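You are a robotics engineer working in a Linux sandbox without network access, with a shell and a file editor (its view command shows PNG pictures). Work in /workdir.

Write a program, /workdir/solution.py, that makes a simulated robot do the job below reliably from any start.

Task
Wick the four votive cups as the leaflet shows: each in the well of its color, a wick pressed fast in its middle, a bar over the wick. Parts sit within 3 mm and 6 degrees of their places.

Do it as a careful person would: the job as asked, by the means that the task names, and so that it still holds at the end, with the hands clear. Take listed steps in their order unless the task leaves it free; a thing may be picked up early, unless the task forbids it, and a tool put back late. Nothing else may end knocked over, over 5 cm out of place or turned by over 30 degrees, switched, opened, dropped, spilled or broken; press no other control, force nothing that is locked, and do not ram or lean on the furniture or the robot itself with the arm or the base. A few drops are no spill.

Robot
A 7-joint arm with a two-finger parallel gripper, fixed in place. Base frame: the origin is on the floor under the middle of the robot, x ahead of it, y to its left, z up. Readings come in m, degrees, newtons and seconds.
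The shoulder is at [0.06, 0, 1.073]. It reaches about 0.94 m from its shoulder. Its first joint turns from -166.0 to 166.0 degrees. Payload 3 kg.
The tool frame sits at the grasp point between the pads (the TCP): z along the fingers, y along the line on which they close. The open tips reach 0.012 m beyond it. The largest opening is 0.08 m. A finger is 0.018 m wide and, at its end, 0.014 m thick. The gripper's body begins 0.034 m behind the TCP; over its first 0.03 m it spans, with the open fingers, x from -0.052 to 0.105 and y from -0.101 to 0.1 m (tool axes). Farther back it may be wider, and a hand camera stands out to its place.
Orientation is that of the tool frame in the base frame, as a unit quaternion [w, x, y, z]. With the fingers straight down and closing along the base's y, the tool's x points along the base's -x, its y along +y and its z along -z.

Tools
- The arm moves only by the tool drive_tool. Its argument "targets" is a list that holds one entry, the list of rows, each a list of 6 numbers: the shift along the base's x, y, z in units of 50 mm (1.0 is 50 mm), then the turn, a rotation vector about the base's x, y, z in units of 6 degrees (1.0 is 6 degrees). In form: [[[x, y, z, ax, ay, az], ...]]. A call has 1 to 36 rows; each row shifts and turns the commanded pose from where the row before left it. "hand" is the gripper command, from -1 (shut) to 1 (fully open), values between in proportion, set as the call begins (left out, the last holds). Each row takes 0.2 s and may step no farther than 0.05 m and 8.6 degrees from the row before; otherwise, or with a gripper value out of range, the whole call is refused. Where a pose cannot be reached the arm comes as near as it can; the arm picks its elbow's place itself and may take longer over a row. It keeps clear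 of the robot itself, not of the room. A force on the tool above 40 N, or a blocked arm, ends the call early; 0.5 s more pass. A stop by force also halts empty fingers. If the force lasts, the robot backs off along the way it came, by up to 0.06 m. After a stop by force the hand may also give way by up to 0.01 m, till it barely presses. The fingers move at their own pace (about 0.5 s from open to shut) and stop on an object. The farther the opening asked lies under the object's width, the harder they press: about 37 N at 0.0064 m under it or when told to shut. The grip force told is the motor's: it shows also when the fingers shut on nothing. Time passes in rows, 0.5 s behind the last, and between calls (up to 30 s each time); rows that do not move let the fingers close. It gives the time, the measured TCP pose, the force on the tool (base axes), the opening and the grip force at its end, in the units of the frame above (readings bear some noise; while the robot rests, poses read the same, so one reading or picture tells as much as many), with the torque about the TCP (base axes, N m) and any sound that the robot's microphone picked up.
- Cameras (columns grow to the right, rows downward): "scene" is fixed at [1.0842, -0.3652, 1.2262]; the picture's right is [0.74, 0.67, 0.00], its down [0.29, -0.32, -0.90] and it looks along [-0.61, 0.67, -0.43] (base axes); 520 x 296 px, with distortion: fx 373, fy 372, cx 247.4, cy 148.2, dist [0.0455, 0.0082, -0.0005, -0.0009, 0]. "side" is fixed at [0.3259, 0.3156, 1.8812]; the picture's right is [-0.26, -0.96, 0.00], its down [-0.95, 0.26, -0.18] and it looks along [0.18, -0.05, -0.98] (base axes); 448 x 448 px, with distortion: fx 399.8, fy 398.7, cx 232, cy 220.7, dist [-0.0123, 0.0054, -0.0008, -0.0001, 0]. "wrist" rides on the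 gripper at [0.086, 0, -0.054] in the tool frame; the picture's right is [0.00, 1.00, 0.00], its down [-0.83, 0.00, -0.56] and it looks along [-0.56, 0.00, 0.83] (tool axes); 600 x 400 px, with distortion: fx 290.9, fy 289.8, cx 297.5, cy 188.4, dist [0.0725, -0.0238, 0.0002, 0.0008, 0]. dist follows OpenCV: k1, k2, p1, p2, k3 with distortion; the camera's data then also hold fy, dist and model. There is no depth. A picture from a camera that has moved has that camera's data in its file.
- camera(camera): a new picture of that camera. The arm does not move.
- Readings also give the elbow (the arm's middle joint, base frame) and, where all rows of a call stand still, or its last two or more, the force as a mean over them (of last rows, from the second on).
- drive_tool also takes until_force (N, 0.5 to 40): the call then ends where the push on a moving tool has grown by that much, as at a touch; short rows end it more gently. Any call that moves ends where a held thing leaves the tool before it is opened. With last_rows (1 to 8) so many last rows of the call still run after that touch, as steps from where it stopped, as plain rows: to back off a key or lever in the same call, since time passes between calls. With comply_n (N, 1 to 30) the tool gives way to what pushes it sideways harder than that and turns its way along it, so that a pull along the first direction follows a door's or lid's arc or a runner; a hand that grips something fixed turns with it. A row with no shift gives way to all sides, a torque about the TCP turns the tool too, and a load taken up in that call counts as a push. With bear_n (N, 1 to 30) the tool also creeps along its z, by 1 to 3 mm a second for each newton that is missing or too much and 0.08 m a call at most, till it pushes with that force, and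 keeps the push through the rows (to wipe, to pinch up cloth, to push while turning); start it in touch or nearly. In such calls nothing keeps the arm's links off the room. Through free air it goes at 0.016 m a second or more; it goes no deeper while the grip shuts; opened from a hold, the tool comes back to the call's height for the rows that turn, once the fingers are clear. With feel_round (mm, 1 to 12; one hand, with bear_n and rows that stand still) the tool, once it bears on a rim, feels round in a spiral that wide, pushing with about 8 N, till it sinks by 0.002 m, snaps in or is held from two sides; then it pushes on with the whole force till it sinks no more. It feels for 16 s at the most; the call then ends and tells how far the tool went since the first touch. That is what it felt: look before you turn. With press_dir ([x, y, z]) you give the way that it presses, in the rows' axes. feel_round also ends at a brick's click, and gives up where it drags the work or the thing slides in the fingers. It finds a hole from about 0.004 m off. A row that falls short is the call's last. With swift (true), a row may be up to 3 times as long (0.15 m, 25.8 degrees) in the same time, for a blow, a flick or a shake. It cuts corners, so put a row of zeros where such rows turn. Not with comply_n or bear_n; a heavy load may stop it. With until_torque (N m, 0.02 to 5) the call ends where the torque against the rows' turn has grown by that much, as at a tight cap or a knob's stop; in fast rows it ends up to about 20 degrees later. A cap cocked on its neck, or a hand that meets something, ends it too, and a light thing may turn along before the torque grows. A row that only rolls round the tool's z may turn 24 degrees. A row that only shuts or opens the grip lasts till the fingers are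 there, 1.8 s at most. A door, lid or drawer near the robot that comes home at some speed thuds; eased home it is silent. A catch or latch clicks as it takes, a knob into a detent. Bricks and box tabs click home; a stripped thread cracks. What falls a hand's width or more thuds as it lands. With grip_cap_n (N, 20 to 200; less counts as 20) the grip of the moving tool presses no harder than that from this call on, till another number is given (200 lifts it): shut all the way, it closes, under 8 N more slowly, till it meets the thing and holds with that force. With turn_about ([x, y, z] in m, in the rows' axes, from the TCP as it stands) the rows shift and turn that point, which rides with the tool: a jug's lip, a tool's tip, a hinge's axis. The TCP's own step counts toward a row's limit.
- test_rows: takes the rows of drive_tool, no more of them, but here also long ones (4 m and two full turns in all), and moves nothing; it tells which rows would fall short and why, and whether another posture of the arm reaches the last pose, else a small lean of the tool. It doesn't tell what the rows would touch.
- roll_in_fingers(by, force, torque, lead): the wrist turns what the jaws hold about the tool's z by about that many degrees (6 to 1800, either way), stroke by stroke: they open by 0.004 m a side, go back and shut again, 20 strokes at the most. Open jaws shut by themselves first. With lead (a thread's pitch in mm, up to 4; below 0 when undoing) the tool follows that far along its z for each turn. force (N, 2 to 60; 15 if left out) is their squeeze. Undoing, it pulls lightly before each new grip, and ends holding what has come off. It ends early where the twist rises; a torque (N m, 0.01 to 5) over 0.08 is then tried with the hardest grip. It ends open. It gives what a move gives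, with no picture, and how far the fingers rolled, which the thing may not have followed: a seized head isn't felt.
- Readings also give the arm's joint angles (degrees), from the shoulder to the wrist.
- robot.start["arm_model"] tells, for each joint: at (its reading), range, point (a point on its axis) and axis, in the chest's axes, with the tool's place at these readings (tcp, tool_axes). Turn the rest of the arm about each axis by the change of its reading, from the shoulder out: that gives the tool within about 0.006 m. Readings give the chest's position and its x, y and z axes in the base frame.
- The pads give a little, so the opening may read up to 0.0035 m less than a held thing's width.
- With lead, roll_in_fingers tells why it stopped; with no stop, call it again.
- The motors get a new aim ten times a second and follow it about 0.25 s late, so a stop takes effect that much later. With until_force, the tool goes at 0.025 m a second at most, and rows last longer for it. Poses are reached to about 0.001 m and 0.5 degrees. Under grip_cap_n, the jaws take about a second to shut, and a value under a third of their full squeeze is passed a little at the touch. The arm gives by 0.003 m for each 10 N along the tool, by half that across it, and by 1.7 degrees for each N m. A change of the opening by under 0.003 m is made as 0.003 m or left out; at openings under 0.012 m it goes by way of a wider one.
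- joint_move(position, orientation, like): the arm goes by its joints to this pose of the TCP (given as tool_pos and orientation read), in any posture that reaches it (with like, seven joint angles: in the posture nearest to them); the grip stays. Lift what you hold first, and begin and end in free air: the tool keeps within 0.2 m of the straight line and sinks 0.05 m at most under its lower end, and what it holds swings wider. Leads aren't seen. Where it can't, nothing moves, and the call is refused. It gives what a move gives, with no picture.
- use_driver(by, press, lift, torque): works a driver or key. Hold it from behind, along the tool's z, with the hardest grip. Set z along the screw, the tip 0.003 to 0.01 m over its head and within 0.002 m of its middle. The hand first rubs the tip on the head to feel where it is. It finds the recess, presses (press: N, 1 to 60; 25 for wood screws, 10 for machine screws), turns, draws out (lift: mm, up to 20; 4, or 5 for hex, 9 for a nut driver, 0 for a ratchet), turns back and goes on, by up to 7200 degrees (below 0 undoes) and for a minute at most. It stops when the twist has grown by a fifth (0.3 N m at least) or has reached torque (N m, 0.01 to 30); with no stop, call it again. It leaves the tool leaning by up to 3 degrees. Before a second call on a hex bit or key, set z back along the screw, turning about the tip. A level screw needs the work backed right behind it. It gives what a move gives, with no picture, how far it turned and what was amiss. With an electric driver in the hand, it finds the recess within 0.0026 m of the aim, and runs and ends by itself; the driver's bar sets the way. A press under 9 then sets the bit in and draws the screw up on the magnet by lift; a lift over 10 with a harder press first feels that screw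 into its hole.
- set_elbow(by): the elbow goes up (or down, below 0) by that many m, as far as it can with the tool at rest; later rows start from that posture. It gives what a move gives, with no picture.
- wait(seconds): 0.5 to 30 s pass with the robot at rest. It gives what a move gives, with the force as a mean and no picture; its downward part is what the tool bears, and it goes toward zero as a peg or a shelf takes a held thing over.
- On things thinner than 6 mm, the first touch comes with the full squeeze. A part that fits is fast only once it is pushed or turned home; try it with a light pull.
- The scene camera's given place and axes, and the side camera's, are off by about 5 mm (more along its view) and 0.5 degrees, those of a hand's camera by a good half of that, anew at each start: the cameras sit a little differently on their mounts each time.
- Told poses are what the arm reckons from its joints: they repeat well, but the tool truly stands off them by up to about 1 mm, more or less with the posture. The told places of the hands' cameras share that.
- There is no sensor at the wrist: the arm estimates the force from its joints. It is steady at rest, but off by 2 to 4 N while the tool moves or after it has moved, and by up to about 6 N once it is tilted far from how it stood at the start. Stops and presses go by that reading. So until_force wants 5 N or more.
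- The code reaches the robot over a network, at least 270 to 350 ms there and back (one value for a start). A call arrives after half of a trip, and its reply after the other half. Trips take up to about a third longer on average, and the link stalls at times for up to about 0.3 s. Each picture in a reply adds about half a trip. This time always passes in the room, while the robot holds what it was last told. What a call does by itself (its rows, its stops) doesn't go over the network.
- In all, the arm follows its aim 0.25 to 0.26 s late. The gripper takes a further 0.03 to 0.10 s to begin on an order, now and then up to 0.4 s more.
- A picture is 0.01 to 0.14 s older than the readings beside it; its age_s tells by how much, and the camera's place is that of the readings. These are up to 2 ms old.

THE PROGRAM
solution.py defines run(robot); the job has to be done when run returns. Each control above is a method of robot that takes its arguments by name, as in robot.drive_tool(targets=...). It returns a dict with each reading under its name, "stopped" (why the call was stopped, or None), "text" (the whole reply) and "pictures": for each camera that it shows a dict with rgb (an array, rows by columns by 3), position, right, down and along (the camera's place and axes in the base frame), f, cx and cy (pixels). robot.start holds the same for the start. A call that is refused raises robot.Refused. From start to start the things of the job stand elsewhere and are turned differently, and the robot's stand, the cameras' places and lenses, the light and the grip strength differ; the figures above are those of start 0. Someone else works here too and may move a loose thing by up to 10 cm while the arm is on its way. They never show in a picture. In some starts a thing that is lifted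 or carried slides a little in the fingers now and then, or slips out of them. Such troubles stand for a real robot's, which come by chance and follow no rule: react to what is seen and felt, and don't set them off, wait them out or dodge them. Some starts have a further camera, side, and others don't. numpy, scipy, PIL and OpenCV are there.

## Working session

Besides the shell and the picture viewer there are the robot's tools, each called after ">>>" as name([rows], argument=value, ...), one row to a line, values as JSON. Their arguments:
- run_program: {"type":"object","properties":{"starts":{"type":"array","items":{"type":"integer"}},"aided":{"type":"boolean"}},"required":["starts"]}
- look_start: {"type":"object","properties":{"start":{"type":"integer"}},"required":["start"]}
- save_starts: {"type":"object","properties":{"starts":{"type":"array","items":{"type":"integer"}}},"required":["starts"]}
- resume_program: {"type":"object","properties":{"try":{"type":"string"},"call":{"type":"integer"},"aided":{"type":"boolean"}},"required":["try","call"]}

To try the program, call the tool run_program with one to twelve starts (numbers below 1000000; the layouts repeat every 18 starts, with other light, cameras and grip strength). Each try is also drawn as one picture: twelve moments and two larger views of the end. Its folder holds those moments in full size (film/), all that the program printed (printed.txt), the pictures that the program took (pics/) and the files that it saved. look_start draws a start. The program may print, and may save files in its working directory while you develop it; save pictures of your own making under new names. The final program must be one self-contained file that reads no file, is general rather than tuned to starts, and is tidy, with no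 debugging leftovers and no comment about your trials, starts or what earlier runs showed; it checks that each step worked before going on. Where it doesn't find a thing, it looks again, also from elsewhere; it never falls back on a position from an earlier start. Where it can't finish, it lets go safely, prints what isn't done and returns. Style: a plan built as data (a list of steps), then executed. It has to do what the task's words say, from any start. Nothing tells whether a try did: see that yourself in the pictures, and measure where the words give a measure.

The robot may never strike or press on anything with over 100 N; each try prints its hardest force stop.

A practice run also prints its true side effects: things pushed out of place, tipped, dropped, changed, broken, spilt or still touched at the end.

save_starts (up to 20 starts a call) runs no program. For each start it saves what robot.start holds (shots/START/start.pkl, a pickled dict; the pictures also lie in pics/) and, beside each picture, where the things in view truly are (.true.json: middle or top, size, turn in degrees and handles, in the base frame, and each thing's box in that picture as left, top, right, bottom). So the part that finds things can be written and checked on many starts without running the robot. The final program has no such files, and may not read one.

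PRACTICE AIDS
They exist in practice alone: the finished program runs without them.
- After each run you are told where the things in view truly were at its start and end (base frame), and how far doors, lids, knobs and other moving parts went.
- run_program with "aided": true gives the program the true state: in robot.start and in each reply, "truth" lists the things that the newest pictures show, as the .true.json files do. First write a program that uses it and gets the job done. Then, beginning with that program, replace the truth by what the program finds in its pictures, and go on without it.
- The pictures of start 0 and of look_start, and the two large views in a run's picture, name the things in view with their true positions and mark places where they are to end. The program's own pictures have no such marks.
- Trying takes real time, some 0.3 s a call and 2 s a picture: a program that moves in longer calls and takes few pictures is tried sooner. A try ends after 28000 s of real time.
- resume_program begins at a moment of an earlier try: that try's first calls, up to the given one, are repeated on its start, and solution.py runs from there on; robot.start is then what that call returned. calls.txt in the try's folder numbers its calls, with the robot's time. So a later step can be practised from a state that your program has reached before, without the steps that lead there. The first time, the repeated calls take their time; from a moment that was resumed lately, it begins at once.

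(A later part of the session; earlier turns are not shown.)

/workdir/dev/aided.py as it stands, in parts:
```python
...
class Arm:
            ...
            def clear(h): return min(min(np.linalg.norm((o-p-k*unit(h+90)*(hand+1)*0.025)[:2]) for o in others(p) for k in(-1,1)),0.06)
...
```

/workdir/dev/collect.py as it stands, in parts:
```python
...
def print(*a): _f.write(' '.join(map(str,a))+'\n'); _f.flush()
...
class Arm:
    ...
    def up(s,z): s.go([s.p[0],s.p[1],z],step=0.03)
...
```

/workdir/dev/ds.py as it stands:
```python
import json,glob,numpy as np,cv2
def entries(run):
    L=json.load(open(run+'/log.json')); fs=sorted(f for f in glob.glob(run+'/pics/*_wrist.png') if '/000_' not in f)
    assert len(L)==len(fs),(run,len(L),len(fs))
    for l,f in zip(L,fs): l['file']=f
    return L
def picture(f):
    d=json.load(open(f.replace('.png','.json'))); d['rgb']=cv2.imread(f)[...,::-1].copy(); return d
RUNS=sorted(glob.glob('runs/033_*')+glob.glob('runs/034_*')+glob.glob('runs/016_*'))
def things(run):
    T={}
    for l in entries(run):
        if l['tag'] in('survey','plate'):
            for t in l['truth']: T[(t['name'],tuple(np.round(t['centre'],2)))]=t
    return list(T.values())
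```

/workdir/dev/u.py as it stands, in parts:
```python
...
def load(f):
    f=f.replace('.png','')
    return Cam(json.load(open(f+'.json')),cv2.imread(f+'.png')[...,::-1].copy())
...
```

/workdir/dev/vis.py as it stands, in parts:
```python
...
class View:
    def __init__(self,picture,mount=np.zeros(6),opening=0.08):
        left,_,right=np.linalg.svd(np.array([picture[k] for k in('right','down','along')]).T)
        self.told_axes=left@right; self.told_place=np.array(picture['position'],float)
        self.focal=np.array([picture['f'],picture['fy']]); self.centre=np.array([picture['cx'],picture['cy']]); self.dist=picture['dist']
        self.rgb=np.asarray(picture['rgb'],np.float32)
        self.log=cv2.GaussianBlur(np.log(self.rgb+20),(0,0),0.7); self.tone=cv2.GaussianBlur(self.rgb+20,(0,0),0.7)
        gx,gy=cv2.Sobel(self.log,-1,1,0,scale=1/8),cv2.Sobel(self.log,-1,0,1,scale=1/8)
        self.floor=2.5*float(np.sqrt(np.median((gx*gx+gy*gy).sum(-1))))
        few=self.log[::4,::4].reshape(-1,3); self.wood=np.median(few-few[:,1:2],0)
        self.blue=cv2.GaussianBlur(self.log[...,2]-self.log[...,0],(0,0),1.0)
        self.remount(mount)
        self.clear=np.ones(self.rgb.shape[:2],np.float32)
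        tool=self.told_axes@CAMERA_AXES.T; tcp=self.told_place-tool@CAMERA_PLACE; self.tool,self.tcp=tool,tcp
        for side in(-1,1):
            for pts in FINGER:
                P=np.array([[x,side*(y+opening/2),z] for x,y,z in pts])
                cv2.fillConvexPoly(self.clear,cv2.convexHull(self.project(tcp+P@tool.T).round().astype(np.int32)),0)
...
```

View /workdir/dev/a.png

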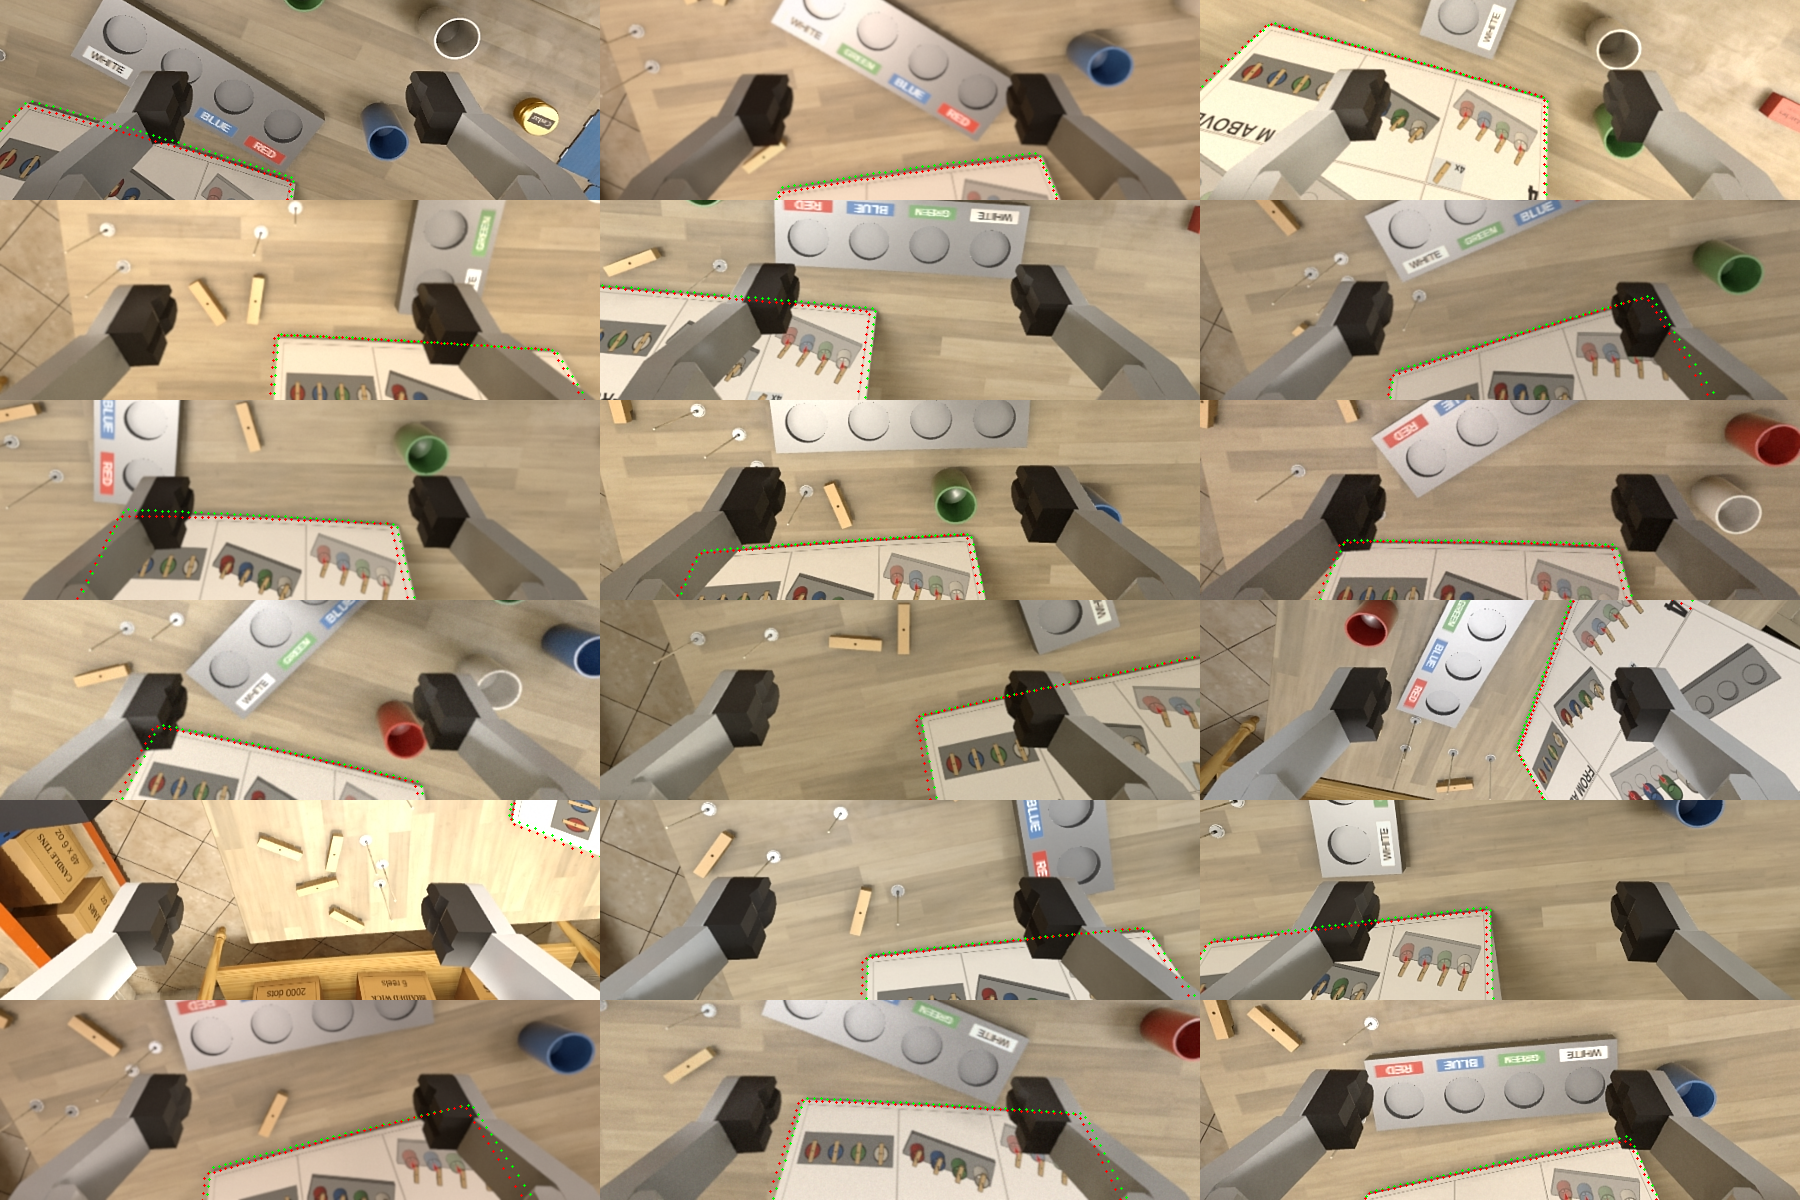

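```bash
mkdir -p /workdir/src; cd /workdir; cat > src/a_vision.py <<'E'
"""Wick four votive cups: seat each cup in the well of its colour, press a wick fast in it, lay a bar over the wick.

All things are found in the wrist camera's pictures, by matching their outlines. Lengths are in m, angles in degrees.
A pose is [x, y, z, yaw, lean about x, lean about y] of a cup's rim, a wick's foot, a bar's top, the plate's top or the
leaflet's foot. A shape is a pair of arrays: points on an outline and the outline's direction at each of them.
"""
import copy
from dataclasses import dataclass

import cv2
import numpy as np
from scipy.spatial import Delaunay
from scipy.spatial.transform import Rotation

# ---------------------------------------------------------------------------------------------------------- dimensions

COLOURS = ("white", "green", "blue", "red")
TABLE = 0.74
PLATE_LENGTH, PLATE_WIDTH, PLATE_TOP = 0.35, 0.11, TABLE + 0.02
SLOTS = (-0.129, -0.043, 0.043, 0.129)
WELL_ASIDE, WELL_RADIUS, WELL_FLOOR = 0.012, 0.0288, PLATE_TOP - 0.008
LABEL_ASIDE, LABEL_LENGTH, LABEL_WIDTH = -0.0371, 0.0659, 0.0185
CUP_RADIUS, CUP_BORE, CUP_HEIGHT, CUP_FLOOR = 0.028, 0.025, 0.052, 0.006
WICK_HEIGHT, WICK_WIDTH, TAB_RADIUS = 0.075, 0.0024, 0.01
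BAR_LENGTH, BAR_WIDTH, BAR_HEIGHT, BAR_BODY, HOLE_RADIUS = 0.074, 0.016, 0.014, 0.009, 0.002
LEAFLET_WIDTH, LEAFLET_RISE = 0.42, np.array([0, 0.135, 0.265])
SEATED_RIM = WELL_FLOOR + CUP_HEIGHT
ON_TABLE = {"cup": TABLE + CUP_HEIGHT, "wick": TABLE, "bar": TABLE + BAR_HEIGHT}
IN_PLACE = {"cup": SEATED_RIM, "wick": WELL_FLOOR + CUP_FLOOR, "bar": SEATED_RIM + BAR_BODY}

SHOULDER = np.array([0.06, 0, 1.073])
CAMERA_PLACE = np.array([0.0862, 0, -0.0536])
CAMERA_AXES = np.array([[0, 1, 0], [-0.827, 0, -0.5622], [-0.5622, 0, 0.827]]).T
UP = np.array([0, 0, 1.0])


# ------------------------------------------------------------------------------------------------------------ geometry

def unit(angle):
    return np.array([np.cos(np.radians(angle)), np.sin(np.radians(angle)), 0])


def bearing(vector):
    return float(np.degrees(np.arctan2(vector[1], vector[0])))


def apart(a, b):
    """Level distance between two places."""
    return float(np.hypot(a[0] - b[0], a[1] - b[1]))


def level(vector):
    return np.array([vector[0], vector[1], 0])


def wrap(angle, middle=0.0, period=360):
    return middle + (angle - middle + period / 2) % period - period / 2


def turn(vector):
    return Rotation.from_rotvec(vector, degrees=True).as_matrix()


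def pose_at(place, z, yaw=0.0):
    return np.array([place[0], place[1], z, yaw, 0, 0])


def axes_of(pose):
    return turn([0, 0, pose[3]]) @ turn([pose[4], pose[5], 0])


def carry(points, pose):
    return np.asarray(points) @ axes_of(pose).T + pose[:3]


def grid(xs, ys, zs):
    return np.stack(np.meshgrid(xs, ys, zs), -1).reshape(-1, 3)


def arc(radius, count, centre=(0, 0, 0), middle=0, half=180):
    angles = np.radians(middle + half * ((2 * np.arange(count) + 1) / count - 1))
    cos, sin = np.cos(angles), np.sin(angles)
    return np.stack([radius * np.c_[cos, sin, 0 * cos] + centre, np.c_[-sin, cos, 0 * cos]])


def line(start, end, count):
    start, span = np.array(start, float), np.subtract(end, start)
    share = (np.arange(count)[:, None] + 0.5) / count
    return np.stack([start + share * span, span / np.linalg.norm(span) + 0 * share])


def join(*shapes):
    return np.concatenate(shapes, 1)


def rectangle(length, width, step, centre=(0, 0, 0)):
    corners = np.array([(-1, -1, 0), (1, -1, 0), (1, 1, 0), (-1, 1, 0)]) * [length / 2, width / 2, 0] + centre
    return join(*[line(corners[i], corners[(i + 1) % 4], round((length, width)[i % 2] / step)) for i in range(4)])


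def posed(shape, pose):
    return np.stack([carry(shape[0], pose), shape[1] @ axes_of(pose).T])


def shifted(shape, offsets):
    """The shape once for each offset."""
    return np.stack(np.broadcast_arrays(shape[0] + offsets[..., None, :], shape[1]))


PLATE_EDGES = join(rectangle(PLATE_LENGTH, PLATE_WIDTH, 0.005),
                   *[arc(WELL_RADIUS, 48, (u, WELL_ASIDE, 0)) for u in SLOTS],
                   *[rectangle(LABEL_LENGTH, LABEL_WIDTH, 0.004, (u, LABEL_ASIDE, 0)) for u in SLOTS])
RIM_EDGES = join(arc(CUP_RADIUS - 0.00015, 72), arc(CUP_BORE, 72))
TAB_EDGE = arc(TAB_RADIUS - 0.0002, 32, (0, 0, 0.001))
ROD = line([0, 0, 0.016], [0, 0, WICK_HEIGHT - 0.002], 32)
BAR_TOP = rectangle(BAR_LENGTH, BAR_WIDTH, 0.002)
BAR_EDGES = join(BAR_TOP, arc(HOLE_RADIUS, 16))
LEAFLET_EDGES = join(line([-LEAFLET_WIDTH / 2, 0, 0], [LEAFLET_WIDTH / 2, 0, 0], 42),
                     *[line([x, 0, 0], [x, 0, 0] + LEAFLET_RISE / 2, 15) for x in (-LEAFLET_WIDTH / 2, LEAFLET_WIDTH / 2)])

SURFACES = {
    "cup": np.concatenate([arc(CUP_RADIUS, 24, (0, 0, z))[0] for z in np.linspace(-CUP_HEIGHT, 0, 4)]),
    "wick": np.r_[grid(0, 0, np.linspace(0, WICK_HEIGHT, 11)), TAB_EDGE[0, ::4]],
    "bar": grid(np.linspace(-0.5, 0.5, 13) * BAR_LENGTH, [-BAR_WIDTH / 2, BAR_WIDTH / 2], [-BAR_BODY, 0]),
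    "plate": grid(np.linspace(-0.5, 0.5, 36) * PLATE_LENGTH, np.linspace(-0.5, 0.5, 7) * PLATE_WIDTH, 0),
    "leaflet": np.concatenate([grid(np.linspace(-0.5, 0.5, 29) * LEAFLET_WIDTH, 0, 0) + share * LEAFLET_RISE
                               for share in np.linspace(0, 1, 21)]),
}


# ------------------------------------------------------------------------------------------------------------ pictures

def sample(image, pixels, border=cv2.BORDER_REPLICATE):
    """The image's values at an array of pixel places."""
    rows = np.ascontiguousarray(pixels, np.float32).reshape(-1, pixels.shape[-2], 2)
    values = cv2.remap(image, rows, None, cv2.INTER_LINEAR, borderMode=border)
    return values.reshape(pixels.shape[:-1] + image.shape[2:])


def slopes(image):
    return cv2.Sobel(image, -1, 1, 0, scale=1 / 8), cv2.Sobel(image, -1, 0, 1, scale=1 / 8)


class View:
    """A wrist picture with its camera; mount is the camera's shift and turn from where it is told to sit."""

    def __init__(self, picture, mount, opening):
        left, _, right = np.linalg.svd(np.array([picture[key] for key in ("right", "down", "along")]).T)
        self.told_axes, self.told_place = left @ right, np.array(picture["position"], float)
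        self.tool_axes = self.told_axes @ CAMERA_AXES.T
        self.tool = self.told_place - self.tool_axes @ CAMERA_PLACE
        self.focal = np.array([picture["f"], picture["fy"]])
        self.centre = np.array([picture["cx"], picture["cy"]])
        self.lens = np.array(picture["dist"], float)
        self.remount(mount)

        self.tone = cv2.GaussianBlur(np.asarray(picture["rgb"], np.float32) + 20, (0, 0), 0.7)
        self.log = np.log(self.tone)
        self.grain = 2.5 * float(np.sqrt(np.median(np.square(slopes(self.log)).sum((0, 3)))))
        self.wood = np.median(self.log[::4, ::4] - self.log[::4, ::4, 1:2], (0, 1))
        self.clear = np.ones(self.log.shape[:2], np.float32)
        pad = grid([-0.011, 0.011], [-0.001, 0.016], [-0.008, 0.0115])
        shank = np.r_[grid([-0.011, 0.011], [0.007, 0.016], -0.006), grid([-0.014, 0.016], [0.008, 0.04], -0.05)]
        fingers = [(part + [0, opening / 2, 0]) * [1, side, 1] for part in (pad, shank) for side in (-1, 1)]
        self.clear = self.without(*[self.tool + part @ self.tool_axes.T for part in fingers]).clear

    def remount(self, mount):
        self.place = self.told_place + self.told_axes @ mount[:3]
        self.axes = self.told_axes @ turn(mount[3:])

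    def without(self, *bodies):
        """The same view with whatever these convex bodies cover left out."""
        view = copy.copy(self)
        view.clear = self.clear.copy()
        for body in bodies:
            body = body[(body - self.place) @ self.axes[:, 2] > 0.01]
            if len(body) > 2:
                hull = cv2.convexHull(self.project(body).round().astype(np.int32))
                cv2.fillConvexPoly(view.clear, hull, 0)
                cv2.polylines(view.clear, [hull], True, 0, 5)
        return view

    def project(self, points):
        local = (points - self.place) @ self.axes
        depth = np.maximum(local[..., 2], 1e-3)
        x, y = np.clip(local[..., 0] / depth, -1.5, 1.5), np.clip(local[..., 1] / depth, -1.2, 1.2)
        k1, k2, p1, p2, k3 = self.lens
        r = x * x + y * y
        gain = 1 + r * (k1 + r * (k2 + r * k3))
        bent = [x * gain + 2 * p1 * x * y + p2 * (r + 2 * x * x), y * gain + p1 * (r + 2 * y * y) + 2 * p2 * x * y]
        return np.stack(bent, -1) * self.focal + self.centre

    def pixel(self, points):
        """The size of a pixel at these points."""
        return np.linalg.norm(points - self.place, axis=-1) / self.focal[0]

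    def usable(self, pixels):
        return sample(self.clear, pixels, cv2.BORDER_CONSTANT) > 0.99

    def shows(self, points):
        return self.usable(self.project(np.atleast_2d(points)))

    def colours(self, points):
        return sample(self.log, self.project(np.atleast_2d(points)))

    def across(self, shape):
        """The shape's pixels, and the unit steps across it there."""
        pixels = self.project(shape[0])
        ahead = self.project(shape[0] + 1e-4 * shape[1]) - pixels
        return pixels, ahead[..., ::-1] * [1, -1] / (np.linalg.norm(ahead, axis=-1, keepdims=True) + 1e-12)

    def edge_score(self, shape):
        """How much of the shape lies along edges of the picture, up to 1."""
        pixels, normal = self.across(shape)
        over, along = (np.square(sample(self.log, pixels + step) - sample(self.log, pixels - step)).sum(-1) / 2
                       for step in (0.7 * normal, 0.7 * normal[..., ::-1] * [1, -1]))
        return np.mean((over - along) / (over + along + self.grain ** 2) * self.usable(pixels), -1)

    def rod_score(self, shape):
        """How much of the shape lies along a thin stripe, up to 1."""
        pixels, normal = self.across(shape)
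        step = (WICK_WIDTH / 2 / self.pixel(shape[0]) + 1.5)[..., None] * normal
        middle, left, right = (sample(self.log, pixels + side * step) for side in (0, -1, 1))
        power = np.maximum((left - middle) * (right - middle), 0).sum(-1)
        return np.mean(power / (power + self.grain ** 2) * self.usable(pixels), -1)

    def seek(self, shape, reach, width):
        """For each point the step across the shape to the nearest clear edge (or stripe that wide), and its weight."""
        pixels, normal = self.across(shape)
        steps = np.arange(-reach - 0.5, reach + 0.6, 0.5)
        ways = pixels[:, None] + steps[:, None] * normal[:, None]

        def contrast(aside):
            near, far = (sample(self.tone, ways + ((aside + more) * normal)[:, None]) for more in (-0.6, 0.6))
            return np.linalg.norm(far - near, axis=-1)

        half = np.maximum(width / 2 / self.pixel(shape[0]), 0.9)[:, None]
        strength = np.sqrt(contrast(half) * contrast(-half)) if width else contrast(0)
        peak = (strength[:, 1:-1] >= strength[:, :-2]) & (strength[:, 1:-1] >= strength[:, 2:])
        best = np.argmax(peak * strength[:, 1:-1] * np.exp(-(steps[1:-1] / reach) ** 2), 1)
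        each = np.arange(len(best))
        before, top, after = (strength[each, best + i] for i in range(3))
        found, usable = peak[each, best], self.usable(pixels)
        shift = steps[best + 1] + found * 0.25 * (before - after) / np.minimum(before - 2 * top + after, -1e-9)
        noise = 0.7 * self.grain * sample(self.tone, pixels).mean(-1)
        return pixels, normal, shift, found * usable * top ** 2 / (top ** 2 + noise ** 2), usable


class Overhead:
    """A view redrawn as from straight above, true to scale for things at the height z."""

    def __init__(self, view, z):
        height = view.place[2] - z
        self.pitch = height / view.focal[0]
        spread = np.array(view.clear.shape[::-1]) / 2 / view.focal
        rays = grid([-spread[0], 0, spread[0]], [-spread[1], 0, spread[1]], 1) @ view.axes.T
        corners = view.place + height * np.clip(rays / np.maximum(-rays[:, 2:], 0.1), -1.5, 1.5)
        self.origin = np.array([*corners.min(0)[:2], z])
        xs, ys = (np.arange(self.origin[i], corners[:, i].max(), self.pitch) for i in (0, 1))
        pixels = view.project(np.stack(np.broadcast_arrays(xs, ys[:, None], z), -1))
        self.log, self.clear, self.grain = sample(view.log, pixels), view.usable(pixels), view.grain

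    def place(self, column, row):
        return self.origin + self.pitch * np.array([column, row, 0])

    def blur(self, image, size):
        return cv2.GaussianBlur(image, (0, 0), size / self.pitch)

    def match(self, shape):
        """The edge score of a level shape, for every place."""
        gx, gy = slopes(self.log)
        weight = self.clear / ((gx * gx + gy * gy).sum(-1) + self.grain ** 2)
        columns, rows = np.round(shape[0, :, :2] / self.pitch).astype(int).T
        half = max(np.abs(columns).max(), np.abs(rows).max())
        double = 2 * np.arctan2(shape[1, :, 0], -shape[1, :, 1])
        score = 0
        for field, part in ((gx * gx - gy * gy, np.cos(double)), (2 * gx * gy, np.sin(double))):
            kernel = np.zeros((2 * half + 1, 2 * half + 1), np.float32)
            np.add.at(kernel, (rows + half, columns + half), part / len(part))
            score = score + cv2.filter2D(field.sum(-1) * weight, -1, kernel, borderType=cv2.BORDER_CONSTANT)
        return score

    def peaks(self, score, least, spacing, most):
        size = 2 * int(spacing / self.pitch) + 1
        tops = (score >= cv2.dilate(score, np.ones((size, size), np.uint8))) & (score > least) & self.clear
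        found = sorted(zip(*np.nonzero(tops)), key=lambda at: -score[at])[:most]
        return [(self.place(column, row), float(score[row, column])) for row, column in found]


def fit(model, guess, spread, reaches=(3, 2, 1.5, 1.5, 1.5)):
    """Pull a model onto the pictures' edges; model(values) lists (view, shape, stripe width or 0).

    spread tells how far each value is likely to be off. Gives the values and the share of the outline that fits.
    """
    spread, change = np.array(spread, float), np.zeros(len(guess))
    identity = np.eye(len(guess))
    for reach in reaches:
        found = [view.seek(shape, reach, width) for view, shape, width in model(guess + change * spread)]
        pixels, normal, shift, weight, usable = (np.concatenate(parts) for parts in zip(*found))
        rates = np.zeros((len(pixels), len(guess)))
        for i in np.nonzero(spread)[0]:
            moved = [view.project(shape[0]) for view, shape, _ in model(guess + (change + identity[i] / 1e3) * spread)]
            rates[:, i] = ((np.concatenate(moved) - pixels) * normal).sum(-1) * 1e3
        step = np.zeros(len(guess))
        for _ in range(6):
            trust = weight / (1 + ((shift - rates @ step) / (0.3 * reach)) ** 2) ** 2
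            step = np.linalg.solve(rates.T @ (rates * trust[:, None]) + identity, rates.T @ (trust * shift) - change)
        change += step
    fitting = np.sum(weight * (np.abs(shift - rates @ step) < 0.8))
    return guess + change * spread, float(fitting / max(usable.sum(), 0.3 * len(usable)))


# ------------------------------------------------------------------------------------------------------ finding things

@dataclass(eq=False)
class Part:
    kind: str
    pose: np.ndarray
    score: float = 1.0
    colour: str = None
    seen_from: float = np.inf
    misses: int = 0

    def surface(self):
        return carry(SURFACES[self.kind], self.pose)


def colour_name(log):
    red, green, blue = log
    if red - green > 0.45 and green - blue < 0.45:
        return "red"
    if green - red > 0.05 and green - blue > 0.2:
        return "green"
    if blue - red > 0.12:
        return "blue"
    if abs(red - green) < 0.25 and green - blue < 0.38:
        return "white"
    return None


def find_cups(view):
    overhead = Overhead(view, ON_TABLE["cup"])
    found = overhead.peaks(overhead.match(join(arc(CUP_RADIUS, 150), arc(CUP_BORE - 0.0003, 150))), 0.72, 0.02, 12)
    cups = [Part("cup", pose_at(place, place[2]), score,
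                 colour_name(np.median(view.colours(arc(CUP_BORE - 0.003, 40, place)[0]), 0))) for place, score in found]
    return [cup for cup in cups if cup.colour]


def find_wicks(view):
    """Wicks show as grey discs on the yellower wood, each with a rod rising from its middle."""
    overhead = Overhead(view, TABLE + 0.001)
    blueness = overhead.log[..., 2] - overhead.log[..., 0]
    nudges = 0.8 * overhead.pitch * grid(range(-2, 3), range(-2, 3), 0)
    wicks = []
    for place, _ in overhead.peaks(overhead.blur(blueness, 0.005) - overhead.blur(blueness, 0.014), 0.015, 0.012, 120):
        inner, outer = (view.colours(arc(radius, 24, place)[0]) for radius in (0.006, 0.015))
        steps = (inner - outer) @ [-1, 0, 1]
        step = np.median(steps)
        tab, ground = (np.median(ring - ring[:, 1:2], 0) for ring in (inner, outer))
        glare = np.median(outer[:, 1]) > np.log(255)
        on_wood = step > 0.09 and np.abs(ground - view.wood).max() < 0.12
        if not (glare or on_wood) or step > 0.4 or np.abs(tab - [0.04, 0, -0.06]).max() > 0.12:
            continue
        spots = level(place) + TABLE * UP + nudges
        disc, rod = view.edge_score(shifted(TAB_EDGE, spots)), view.rod_score(shifted(ROD, spots))
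        best = np.argmax(disc + rod)
        even = np.mean(np.abs(steps - step) < 0.35 * step)
        score = max(0.4 * disc[best] + 0.4 * even + 0.2 * rod[best], glare * (0.4 * disc[best] + 0.6 * rod[best]))
        if score > 0.6:
            wicks.append(Part("wick", pose_at(spots[best], TABLE), float(score)))
    return wicks


def find_bars(view):
    """Bars show as oblongs round a dark dot."""
    overhead = Overhead(view, ON_TABLE["bar"])
    red = overhead.log[..., 0]
    dots = (overhead.blur(red, 0.004) - overhead.blur(red, 0.001)) * (overhead.blur(red - overhead.log[..., 2], 0.005) > 0.08)
    yaws = np.arange(0, 180, 2.0)
    outlines = np.stack([posed(BAR_TOP[:, ::2], pose_at([0, 0], 0, yaw)) for yaw in yaws], 1)
    bars = []
    for place, _ in overhead.peaks(dots, 0.04, 0.006, 400):
        if np.percentile(view.colours(arc(0.0055, 12, place)[0])[:, 0], 20) - view.colours(place)[0, 0] > 0.06:
            scores = view.edge_score(shifted(outlines, place))
            if scores.max() > 0.68:
                bars.append(Part("bar", pose_at(place, place[2], yaws[scores.argmax()]), float(scores.max())))
    return bars


def find_plate(view):
    """The plate's likeliest pose, from pairs of coloured labels, and its score."""
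    overhead = Overhead(view, PLATE_TOP)
    red, green, blue = np.moveaxis(overhead.log, -1, 0)
    labels = []
    for vivid in (red - green > 0.35, np.minimum(green - red, green - blue) > 0.02, blue - red > 0.03):
        mask = cv2.morphologyEx((vivid & overhead.clear).astype(np.uint8), cv2.MORPH_CLOSE, np.ones((5, 5), np.uint8))
        for outline in cv2.findContours(mask, cv2.RETR_EXTERNAL, cv2.CHAIN_APPROX_SIMPLE)[0]:
            middle, size, _ = cv2.minAreaRect(outline)
            if np.all(np.abs(np.sort(size) * overhead.pitch - [LABEL_WIDTH, LABEL_LENGTH]) < [0.008, 0.012]):
                labels.append(overhead.place(*middle))
    poses = []
    for first in labels:
        for second in labels:
            gaps, yaw = apart(first, second) / (SLOTS[1] - SLOTS[0]), bearing(second - first)
            if round(gaps) in (1, 2, 3) and abs(gaps - round(gaps)) < 0.08:
                poses += [pose_at(first - u * unit(yaw) - LABEL_ASIDE * unit(yaw + 90), PLATE_TOP, yaw)
                          for u in SLOTS[:-round(gaps)]]
    scored = [(pose, float(view.edge_score(posed(PLATE_EDGES, pose)))) for pose in poses]
    return max(scored, key=lambda found: found[1], default=(None, 0.0))


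def read_labels(views, plate):
    """Which colour belongs to which slot of the plate."""
    slots = {}
    for u in SLOTS:
        patch = carry(grid(u + np.linspace(-0.03, 0.03, 21), LABEL_ASIDE + np.array([-0.007, 0.007]), 0), plate)
        names = [colour_name(np.median(view.colours(patch), 0)) for view in views if view.shows(patch).all()]
        slots[max(COLOURS, key=lambda name: names.count(name) * (1 if name == "white" else 3))] = u
    return slots


def find_leaflet(views, plate):
    """The leaflet's pose, from the long line behind the plate where the wood gives way to paper, and its score."""
    along, back = np.arange(-0.55, 0.55, 0.01), np.arange(0.04, 0.5, 0.004)
    blueness = [view.log[..., 2] - view.log[..., 0] for view in views]
    best = (None, 0.0)
    for yaw in bearing(plate - np.r_[SHOULDER, 0, 0, 0]) - 90 + np.arange(-45, 46, 1.5):
        behind = unit(yaw + 90)
        points = level(plate) + TABLE * UP + along[:, None] * unit(yaw) + back[:, None, None] * behind
        paler = seen = 0
        for view, blue in zip(views, blueness):
            near, far = view.project(points - 0.006 * behind), view.project(points + 0.006 * behind)
            usable = view.usable(near) & view.usable(far)
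            paler = paler + usable * np.clip((sample(blue, far) - sample(blue, near)) / 0.08, -1, 1)
            seen = seen + usable
        local = np.abs((points - plate[:3]) @ axes_of(plate))
        off_plate = (local[..., 0] > PLATE_LENGTH / 2 + 0.015) | (local[..., 1] > PLATE_WIDTH / 2 + 0.015)
        scores = (off_plate * paler / np.maximum(seen, 1)).astype(np.float32)
        scores = cv2.GaussianBlur(cv2.blur(scores, (41, 1), borderType=cv2.BORDER_CONSTANT), (3, 3), 0)
        if scores.max() > best[1]:
            best = pose_at(points.reshape(-1, 3)[scores.argmax()], TABLE, yaw), float(scores.max())
    return best


# ---------------------------------------------------------------------------------------------------- measuring things

def outline(kind, view, pose):
    """What a thing at this pose shows to the view, as terms for fit."""
    if kind == "wick":
        return [(view, posed(TAB_EDGE, pose), 0), (view, posed(ROD, pose), WICK_WIDTH)]
    if kind == "whole cup":
        eye = (view.place - pose[:3]) @ axes_of(pose)
        middle, half = bearing(eye), np.degrees(np.arccos(min(CUP_RADIUS / np.hypot(eye[0], eye[1]), 0.99)))
        flanks = [CUP_RADIUS * unit(middle + side * half) for side in (-1, 1)]
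        foot = arc(CUP_RADIUS, 32, (0, 0, 0.0003 - CUP_HEIGHT), middle, 0.85 * half)
        shape = join(RIM_EDGES, foot, *[line(flank - 0.048 * UP, flank - 0.012 * UP, 12) for flank in flanks])
        return [(view, posed(shape, pose), 0)]
    return [(view, posed({"cup": RIM_EDGES, "bar": BAR_EDGES, "plate": PLATE_EDGES}[kind], pose), 0)]


def measure(kind, view, guess, spread, search=(0.004, 0.004, 0)):
    """A thing's exact pose near the guess, and how well it fits; search spans the tool's level x and y, and up."""
    heading = bearing(view.tool_axes[:, 1]) - 90
    step = 1.5 * view.pixel(guess[:3])
    offsets = grid(*[step * np.arange(-(span // step), span // step + 1) for span in search]) @ turn([0, 0, heading]).T
    scores = -np.linalg.norm(offsets, axis=1) * 5
    for _, shape, width in outline(kind, view, guess):
        scores += (view.rod_score if width else view.edge_score)(shifted(shape[:, ::2], offsets))
    return fit(lambda pose: outline(kind, view, pose), guess + np.r_[offsets[scores.argmax()], 0, 0, 0], spread)


def calibrate(views, plate):
    """The camera's mount and the plate's pose that make all views of the plate agree."""
    def model(values):
        for view in views:
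            view.remount(values[:6])
        return [(view, posed(PLATE_EDGES, values[6:]), 0) for view in views]

    spread = [0.004] * 3 + [0.4] * 3 + [0.005, 0.005, 0, 1, 0, 0]
    values, quality = fit(model, np.r_[np.zeros(6), plate], spread, (9, 7, 5, 4, 3, 2, 1.5, 1.5, 1.5))
    return values[:6], values[6:], quality
E
cat > dev/t9.py <<'E'
import sys,time,pickle; sys.path[:0]=['dev','src']
from ds import *; from a_vision import *
from multiprocessing import Pool
cv2.setNumThreads(1)
np.set_printoptions(precision=2,suppress=True,linewidth=200)
M=pickle.load(open('dev/mounts.pkl','rb'))
def one(r):
    E=[l for l in entries(r) if l['tag'] in('survey','plate')]; V=[View(picture(l['file']),np.zeros(6),l['opening']) for l in E]
    S=[v for v,l in zip(V,E) if l['tag']=='survey']; P=[v for v,l in zip(V,E) if l['tag']=='plate']
    t=time.time(); pl,s=max((find_plate(v) for v in S),key=lambda f:f[1]); t1=time.time()
    lf,ls=find_leaflet(S,pl); t2=time.time()
    use=[v for v in V if v.shows(posed(PLATE_EDGES,pl)[0]).mean()>0.5]
    m,pl,q=calibrate(use,pl); t3=time.time()
    for v in V: v.remount(m)
    lf2,lq=fit(lambda p:[(v,posed(LEAFLET_EDGES,p),0) for v in S],lf,[.006,.006,0,1,0,0],(7,5,4,3,2,2))
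    T=things(r); tl=[t for t in T if 'leaf' in t['name']][0]; lp=np.array([*(np.array(tl['centre'])-0.0965*unit(tl['yaw']+90))[:2],0.74,tl['yaw']])
    out=[r[-2:],round(s,2),len(use),round(q,2),(m-M[r][:6])*[1e3,1e3,1e3,1,1,1],''.join(k[0] for k in read_labels(V,pl)),'leaf',round(ls,2),round(lq,2),(lf2[:3]-lp[:3])@turn([0,0,lp[3]])*1000,round(lf2[3]-lp[3],1),np.array([t1-t,t2-t1,t3-t2])]
    cnt={}; fp=[]; t=time.time()
    for v in V:
        for p in find_cups(v)+find_wicks(v)+find_bars(v):
            tt=min(T,key=lambda t:apart(t['centre'],p.pose))
            if apart(tt['centre'],p.pose)<0.008 and p.kind in tt['name'] and (p.colour or '') in tt['name']: cnt.setdefault(p.kind,{}).setdefault(id(tt),[]).append(apart(tt['centre'],p.pose))
            else: fp.append((p.kind,p.colour,round(p.score,2),tt['name'][:8],round(apart(tt['centre'],p.pose),3)))
    print(*out,'\n    ',{k:[len(x) for x in v.values()] for k,v in cnt.items()},'maxerr %.1f'%(1000*max(max(x) for v in cnt.values() for x in v.values())),fp,round((time.time()-t)/len(V),2),flush=True)
Pool(2).map(one,RUNS)
E
time python3 dev/t9.py
```

```text
20 0.77 8 0.91 [-0.04  0.21  0.16  0.03  0.01  0.05] wgbr leaf 0.94 0.65 [1.76 7.01 0.  ] 0.4 [0.28 0.44 0.15] 
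     {'cup': [3, 5, 5, 1], 'wick': [7, 5, 2, 3], 'bar': [6, 3, 2, 2]} maxerr 2.4 [] 0.38
37 0.72 7 0.94 [ 0.01  0.11  0.15  0.02 -0.    0.01] wgbr leaf 0.95 0.85 [0.66 3.02 0.  ] 0.2 [0.33 0.55 0.13] 
     {'wick': [3, 3, 4, 3], 'bar': [3, 1, 4, 2], 'cup': [4, 6, 3, 1]} maxerr 3.0 [] 0.39
21 0.58 6 0.92 [ 0.29  0.33  0.08  0.07 -0.04 -0.14] wgbr leaf 0.98 0.65 [-0.89  7.17  0.  ] -0.3 [0.25 0.44 0.12] 
     {'wick': [6, 3, 2, 2], 'bar': [4, 2, 3, 1], 'cup': [6, 5, 3, 1]} maxerr 3.9 [] 0.4
38 0.78 7 0.91 [-0.03 -0.03 -0.07 -0.01  0.   -0.01] wgbr leaf 0.96 0.5 [1.09 4.35 0.  ] 0.2 [0.28 0.51 0.13] 
     {'wick': [3, 1, 6, 3], 'bar': [3, 7, 2, 2], 'cup': [3, 5, 5, 2]} maxerr 3.0 [] 0.36
36 0.65 7 0.81 [ 0.01 -0.4   0.51 -0.08  0.   -0.05] wgbr leaf 0.95 0.64 [-0.81  5.98  0.  ] -0.3 [0.25 0.51 0.13] 
     {'cup': [2, 4, 2, 5], 'wick': [4, 2, 4, 5], 'bar': [4, 4, 3, 2]} maxerr 2.5 [] 0.34
40 0.65 7 0.93 [-0.03 -0.11 -0.18 -0.02  0.   -0.  ] wgbr leaf 0.94 0.84 [-0.58  3.73  0.  ] -0.2 [0.26 0.48 0.12] 
     {'wick': [3, 4, 3, 4], 'bar': [3, 3, 4, 2], 'cup': [5, 3, 4, 4]} maxerr 2.3 [] 0.33
41 0.8 7 0.9 [ 0.06  0.02  0.06  0.   -0.01  0.01] wgbr leaf 0.96 0.66 [-0.34  3.82  0.  ] -0.1 [0.22 0.45 0.11] 
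     {'bar': [4, 3, 3, 1], 'wick': [6, 6, 2, 3], 'cup': [3, 2, 3, 2]} maxerr 3.6 [] 0.31
44 0.82 7 0.9 [-0.01 -0.1  -0.16 -0.02 -0.    0.  ] wgbr leaf 0.96 0.67 [0.33 6.18 0.  ] -0.5 [0.23 0.44 0.12] 
     {'bar': [5, 4, 2, 6], 'wick': [2, 2, 1, 3], 'cup': [2, 3, 2, 3]} maxerr 2.2 [] 0.32
42 0.74 7 0.9 [ 0.05 -0.03 -0.16 -0.01 -0.01  0.  ] wgbr leaf 0.89 0.65 [-0.34  4.18  0.  ] 0.4 [0.22 0.42 0.11] 
     {'cup': [4, 3, 2, 3], 'bar': [7, 4, 6, 3], 'wick': [8, 7, 3, 5]} maxerr 2.5 [] 0.34
45 0.78 7 0.88 [-0.    0.07  0.15  0.01 -0.    0.01] wgbr leaf 0.96 0.64 [-3.48  4.63  0.  ] -0.4 [0.22 0.47 0.12] 
     {'wick': [4, 5, 7, 5], 'bar': [4, 4, 4, 3], 'cup': [3, 1, 1]} maxerr 3.5 [] 0.33
43 0.81 7 0.9 [-0.02 -0.04 -0.66 -0.01  0.   -0.01] wgbr leaf 0.96 0.53 [-0.67  4.59  0.  ] 0.2 [0.21 0.41 0.11] 
     {'bar': [4, 4, 4, 4], 'wick': [4, 6, 3, 4], 'cup': [8, 4, 3, 1]} maxerr 3.7 [('wick', None, 0.73, 'white vo', 0.017)] 0.35
46 0.83 7 0.95 [-0.05 -0.17 -0.24 -0.04  0.01 -0.01] wgbr leaf 0.95 0.76 [10.43  3.55  0.  ] -0.1 [0.21 0.45 0.12] 
     {'wick': [6, 3, 4, 3], 'bar': [4, 3, 3, 6], 'cup': [6, 3, 2, 3]} maxerr 2.6 [] 0.32
47 0.7 8 0.91 [-0.19  0.21 -0.08  0.05  0.04 -0.  ] wgbr leaf 0.96 0.79 [-0.04  2.98  0.  ] -0.4 [0.22 0.49 0.14] 
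     {'cup': [3, 6, 2, 3], 'bar': [3, 3, 2, 2], 'wick': [4, 5, 5, 6]} maxerr 4.0 [] 0.39
50 0.82 7 0.95 [-0.03 -0.21 -0.38 -0.04  0.01  0.01] wgbr leaf 0.96 0.57 [1.45 5.14 0.  ] 0.3 [0.25 0.5  0.13] 
     {'cup': [3, 6], 'wick': [6, 4, 3, 3], 'bar': [7, 5, 4, 2]} maxerr 3.3 [('cup', 'white', 0.73, 'sealed t', 0.009)] 0.37
48 0.62 8 0.85 [ 0.09  0.34 -0.65  0.05 -0.02  0.01] wgbr leaf 0.9 0.51 [2.57 6.16 0.  ] 0.6 [0.25 0.5  0.15] 
     {'cup': [3, 4, 3, 2], 'wick': [7, 6, 4, 2], 'bar': [5, 3, 3, 1]} maxerr 3.0 [] 0.37
51 0.82 7 0.9 [-0.    0.04  0.32  0.    0.    0.01] wgbr leaf 0.96 0.57 [-1.69  5.6   0.  ] 0.2 [0.31 0.53 0.12] 
     {'bar': [4, 2, 3, 5], 'wick': [6, 4, 2, 2], 'cup': [7, 2, 3, 3]} maxerr 3.1 [('cup', 'white', 0.74, 'sealed t', 0.02)] 0.34
49 0.85 7 0.85 [-0.09 -0.52 -0.43 -0.11  0.01 -0.  ] wgbr leaf 0.96 0.56 [-4.39  5.64  0.  ] -0.3 [0.26 0.53 0.12] 
     {'wick': [3, 4, 3, 5], 'bar': [3, 7, 2, 2], 'cup': [3, 4, 6, 2]} maxerr 2.6 [] 0.38
52 0.8 7 0.81 [-0.7  -0.1  -1.49 -0.04  0.14  0.01] wgbr leaf 0.95 0.71 [0.56 4.23 0.  ] -0.5 [0.32 0.53 0.14] 
     {'wick': [3, 4, 2, 5], 'bar': [4, 4, 3, 2], 'cup': [3, 5, 4]} maxerr 3.2 [] 0.37
53 0.72 7 0.93 [ 0.03  0.06 -0.33  0.01 -0.01 -0.  ] wgbr leaf 0.95 0.6 [-0.03  4.69  0.  ] -0.5 [0.26 0.48 0.13] 
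     {'cup': [3, 4, 6, 1], 'wick': [6, 3, 1, 5], 'bar': [3, 4, 4, 2]} maxerr 3.1 [] 0.37
real	0m50.508s
user	1m26.570s
sys	0m8.275s
```

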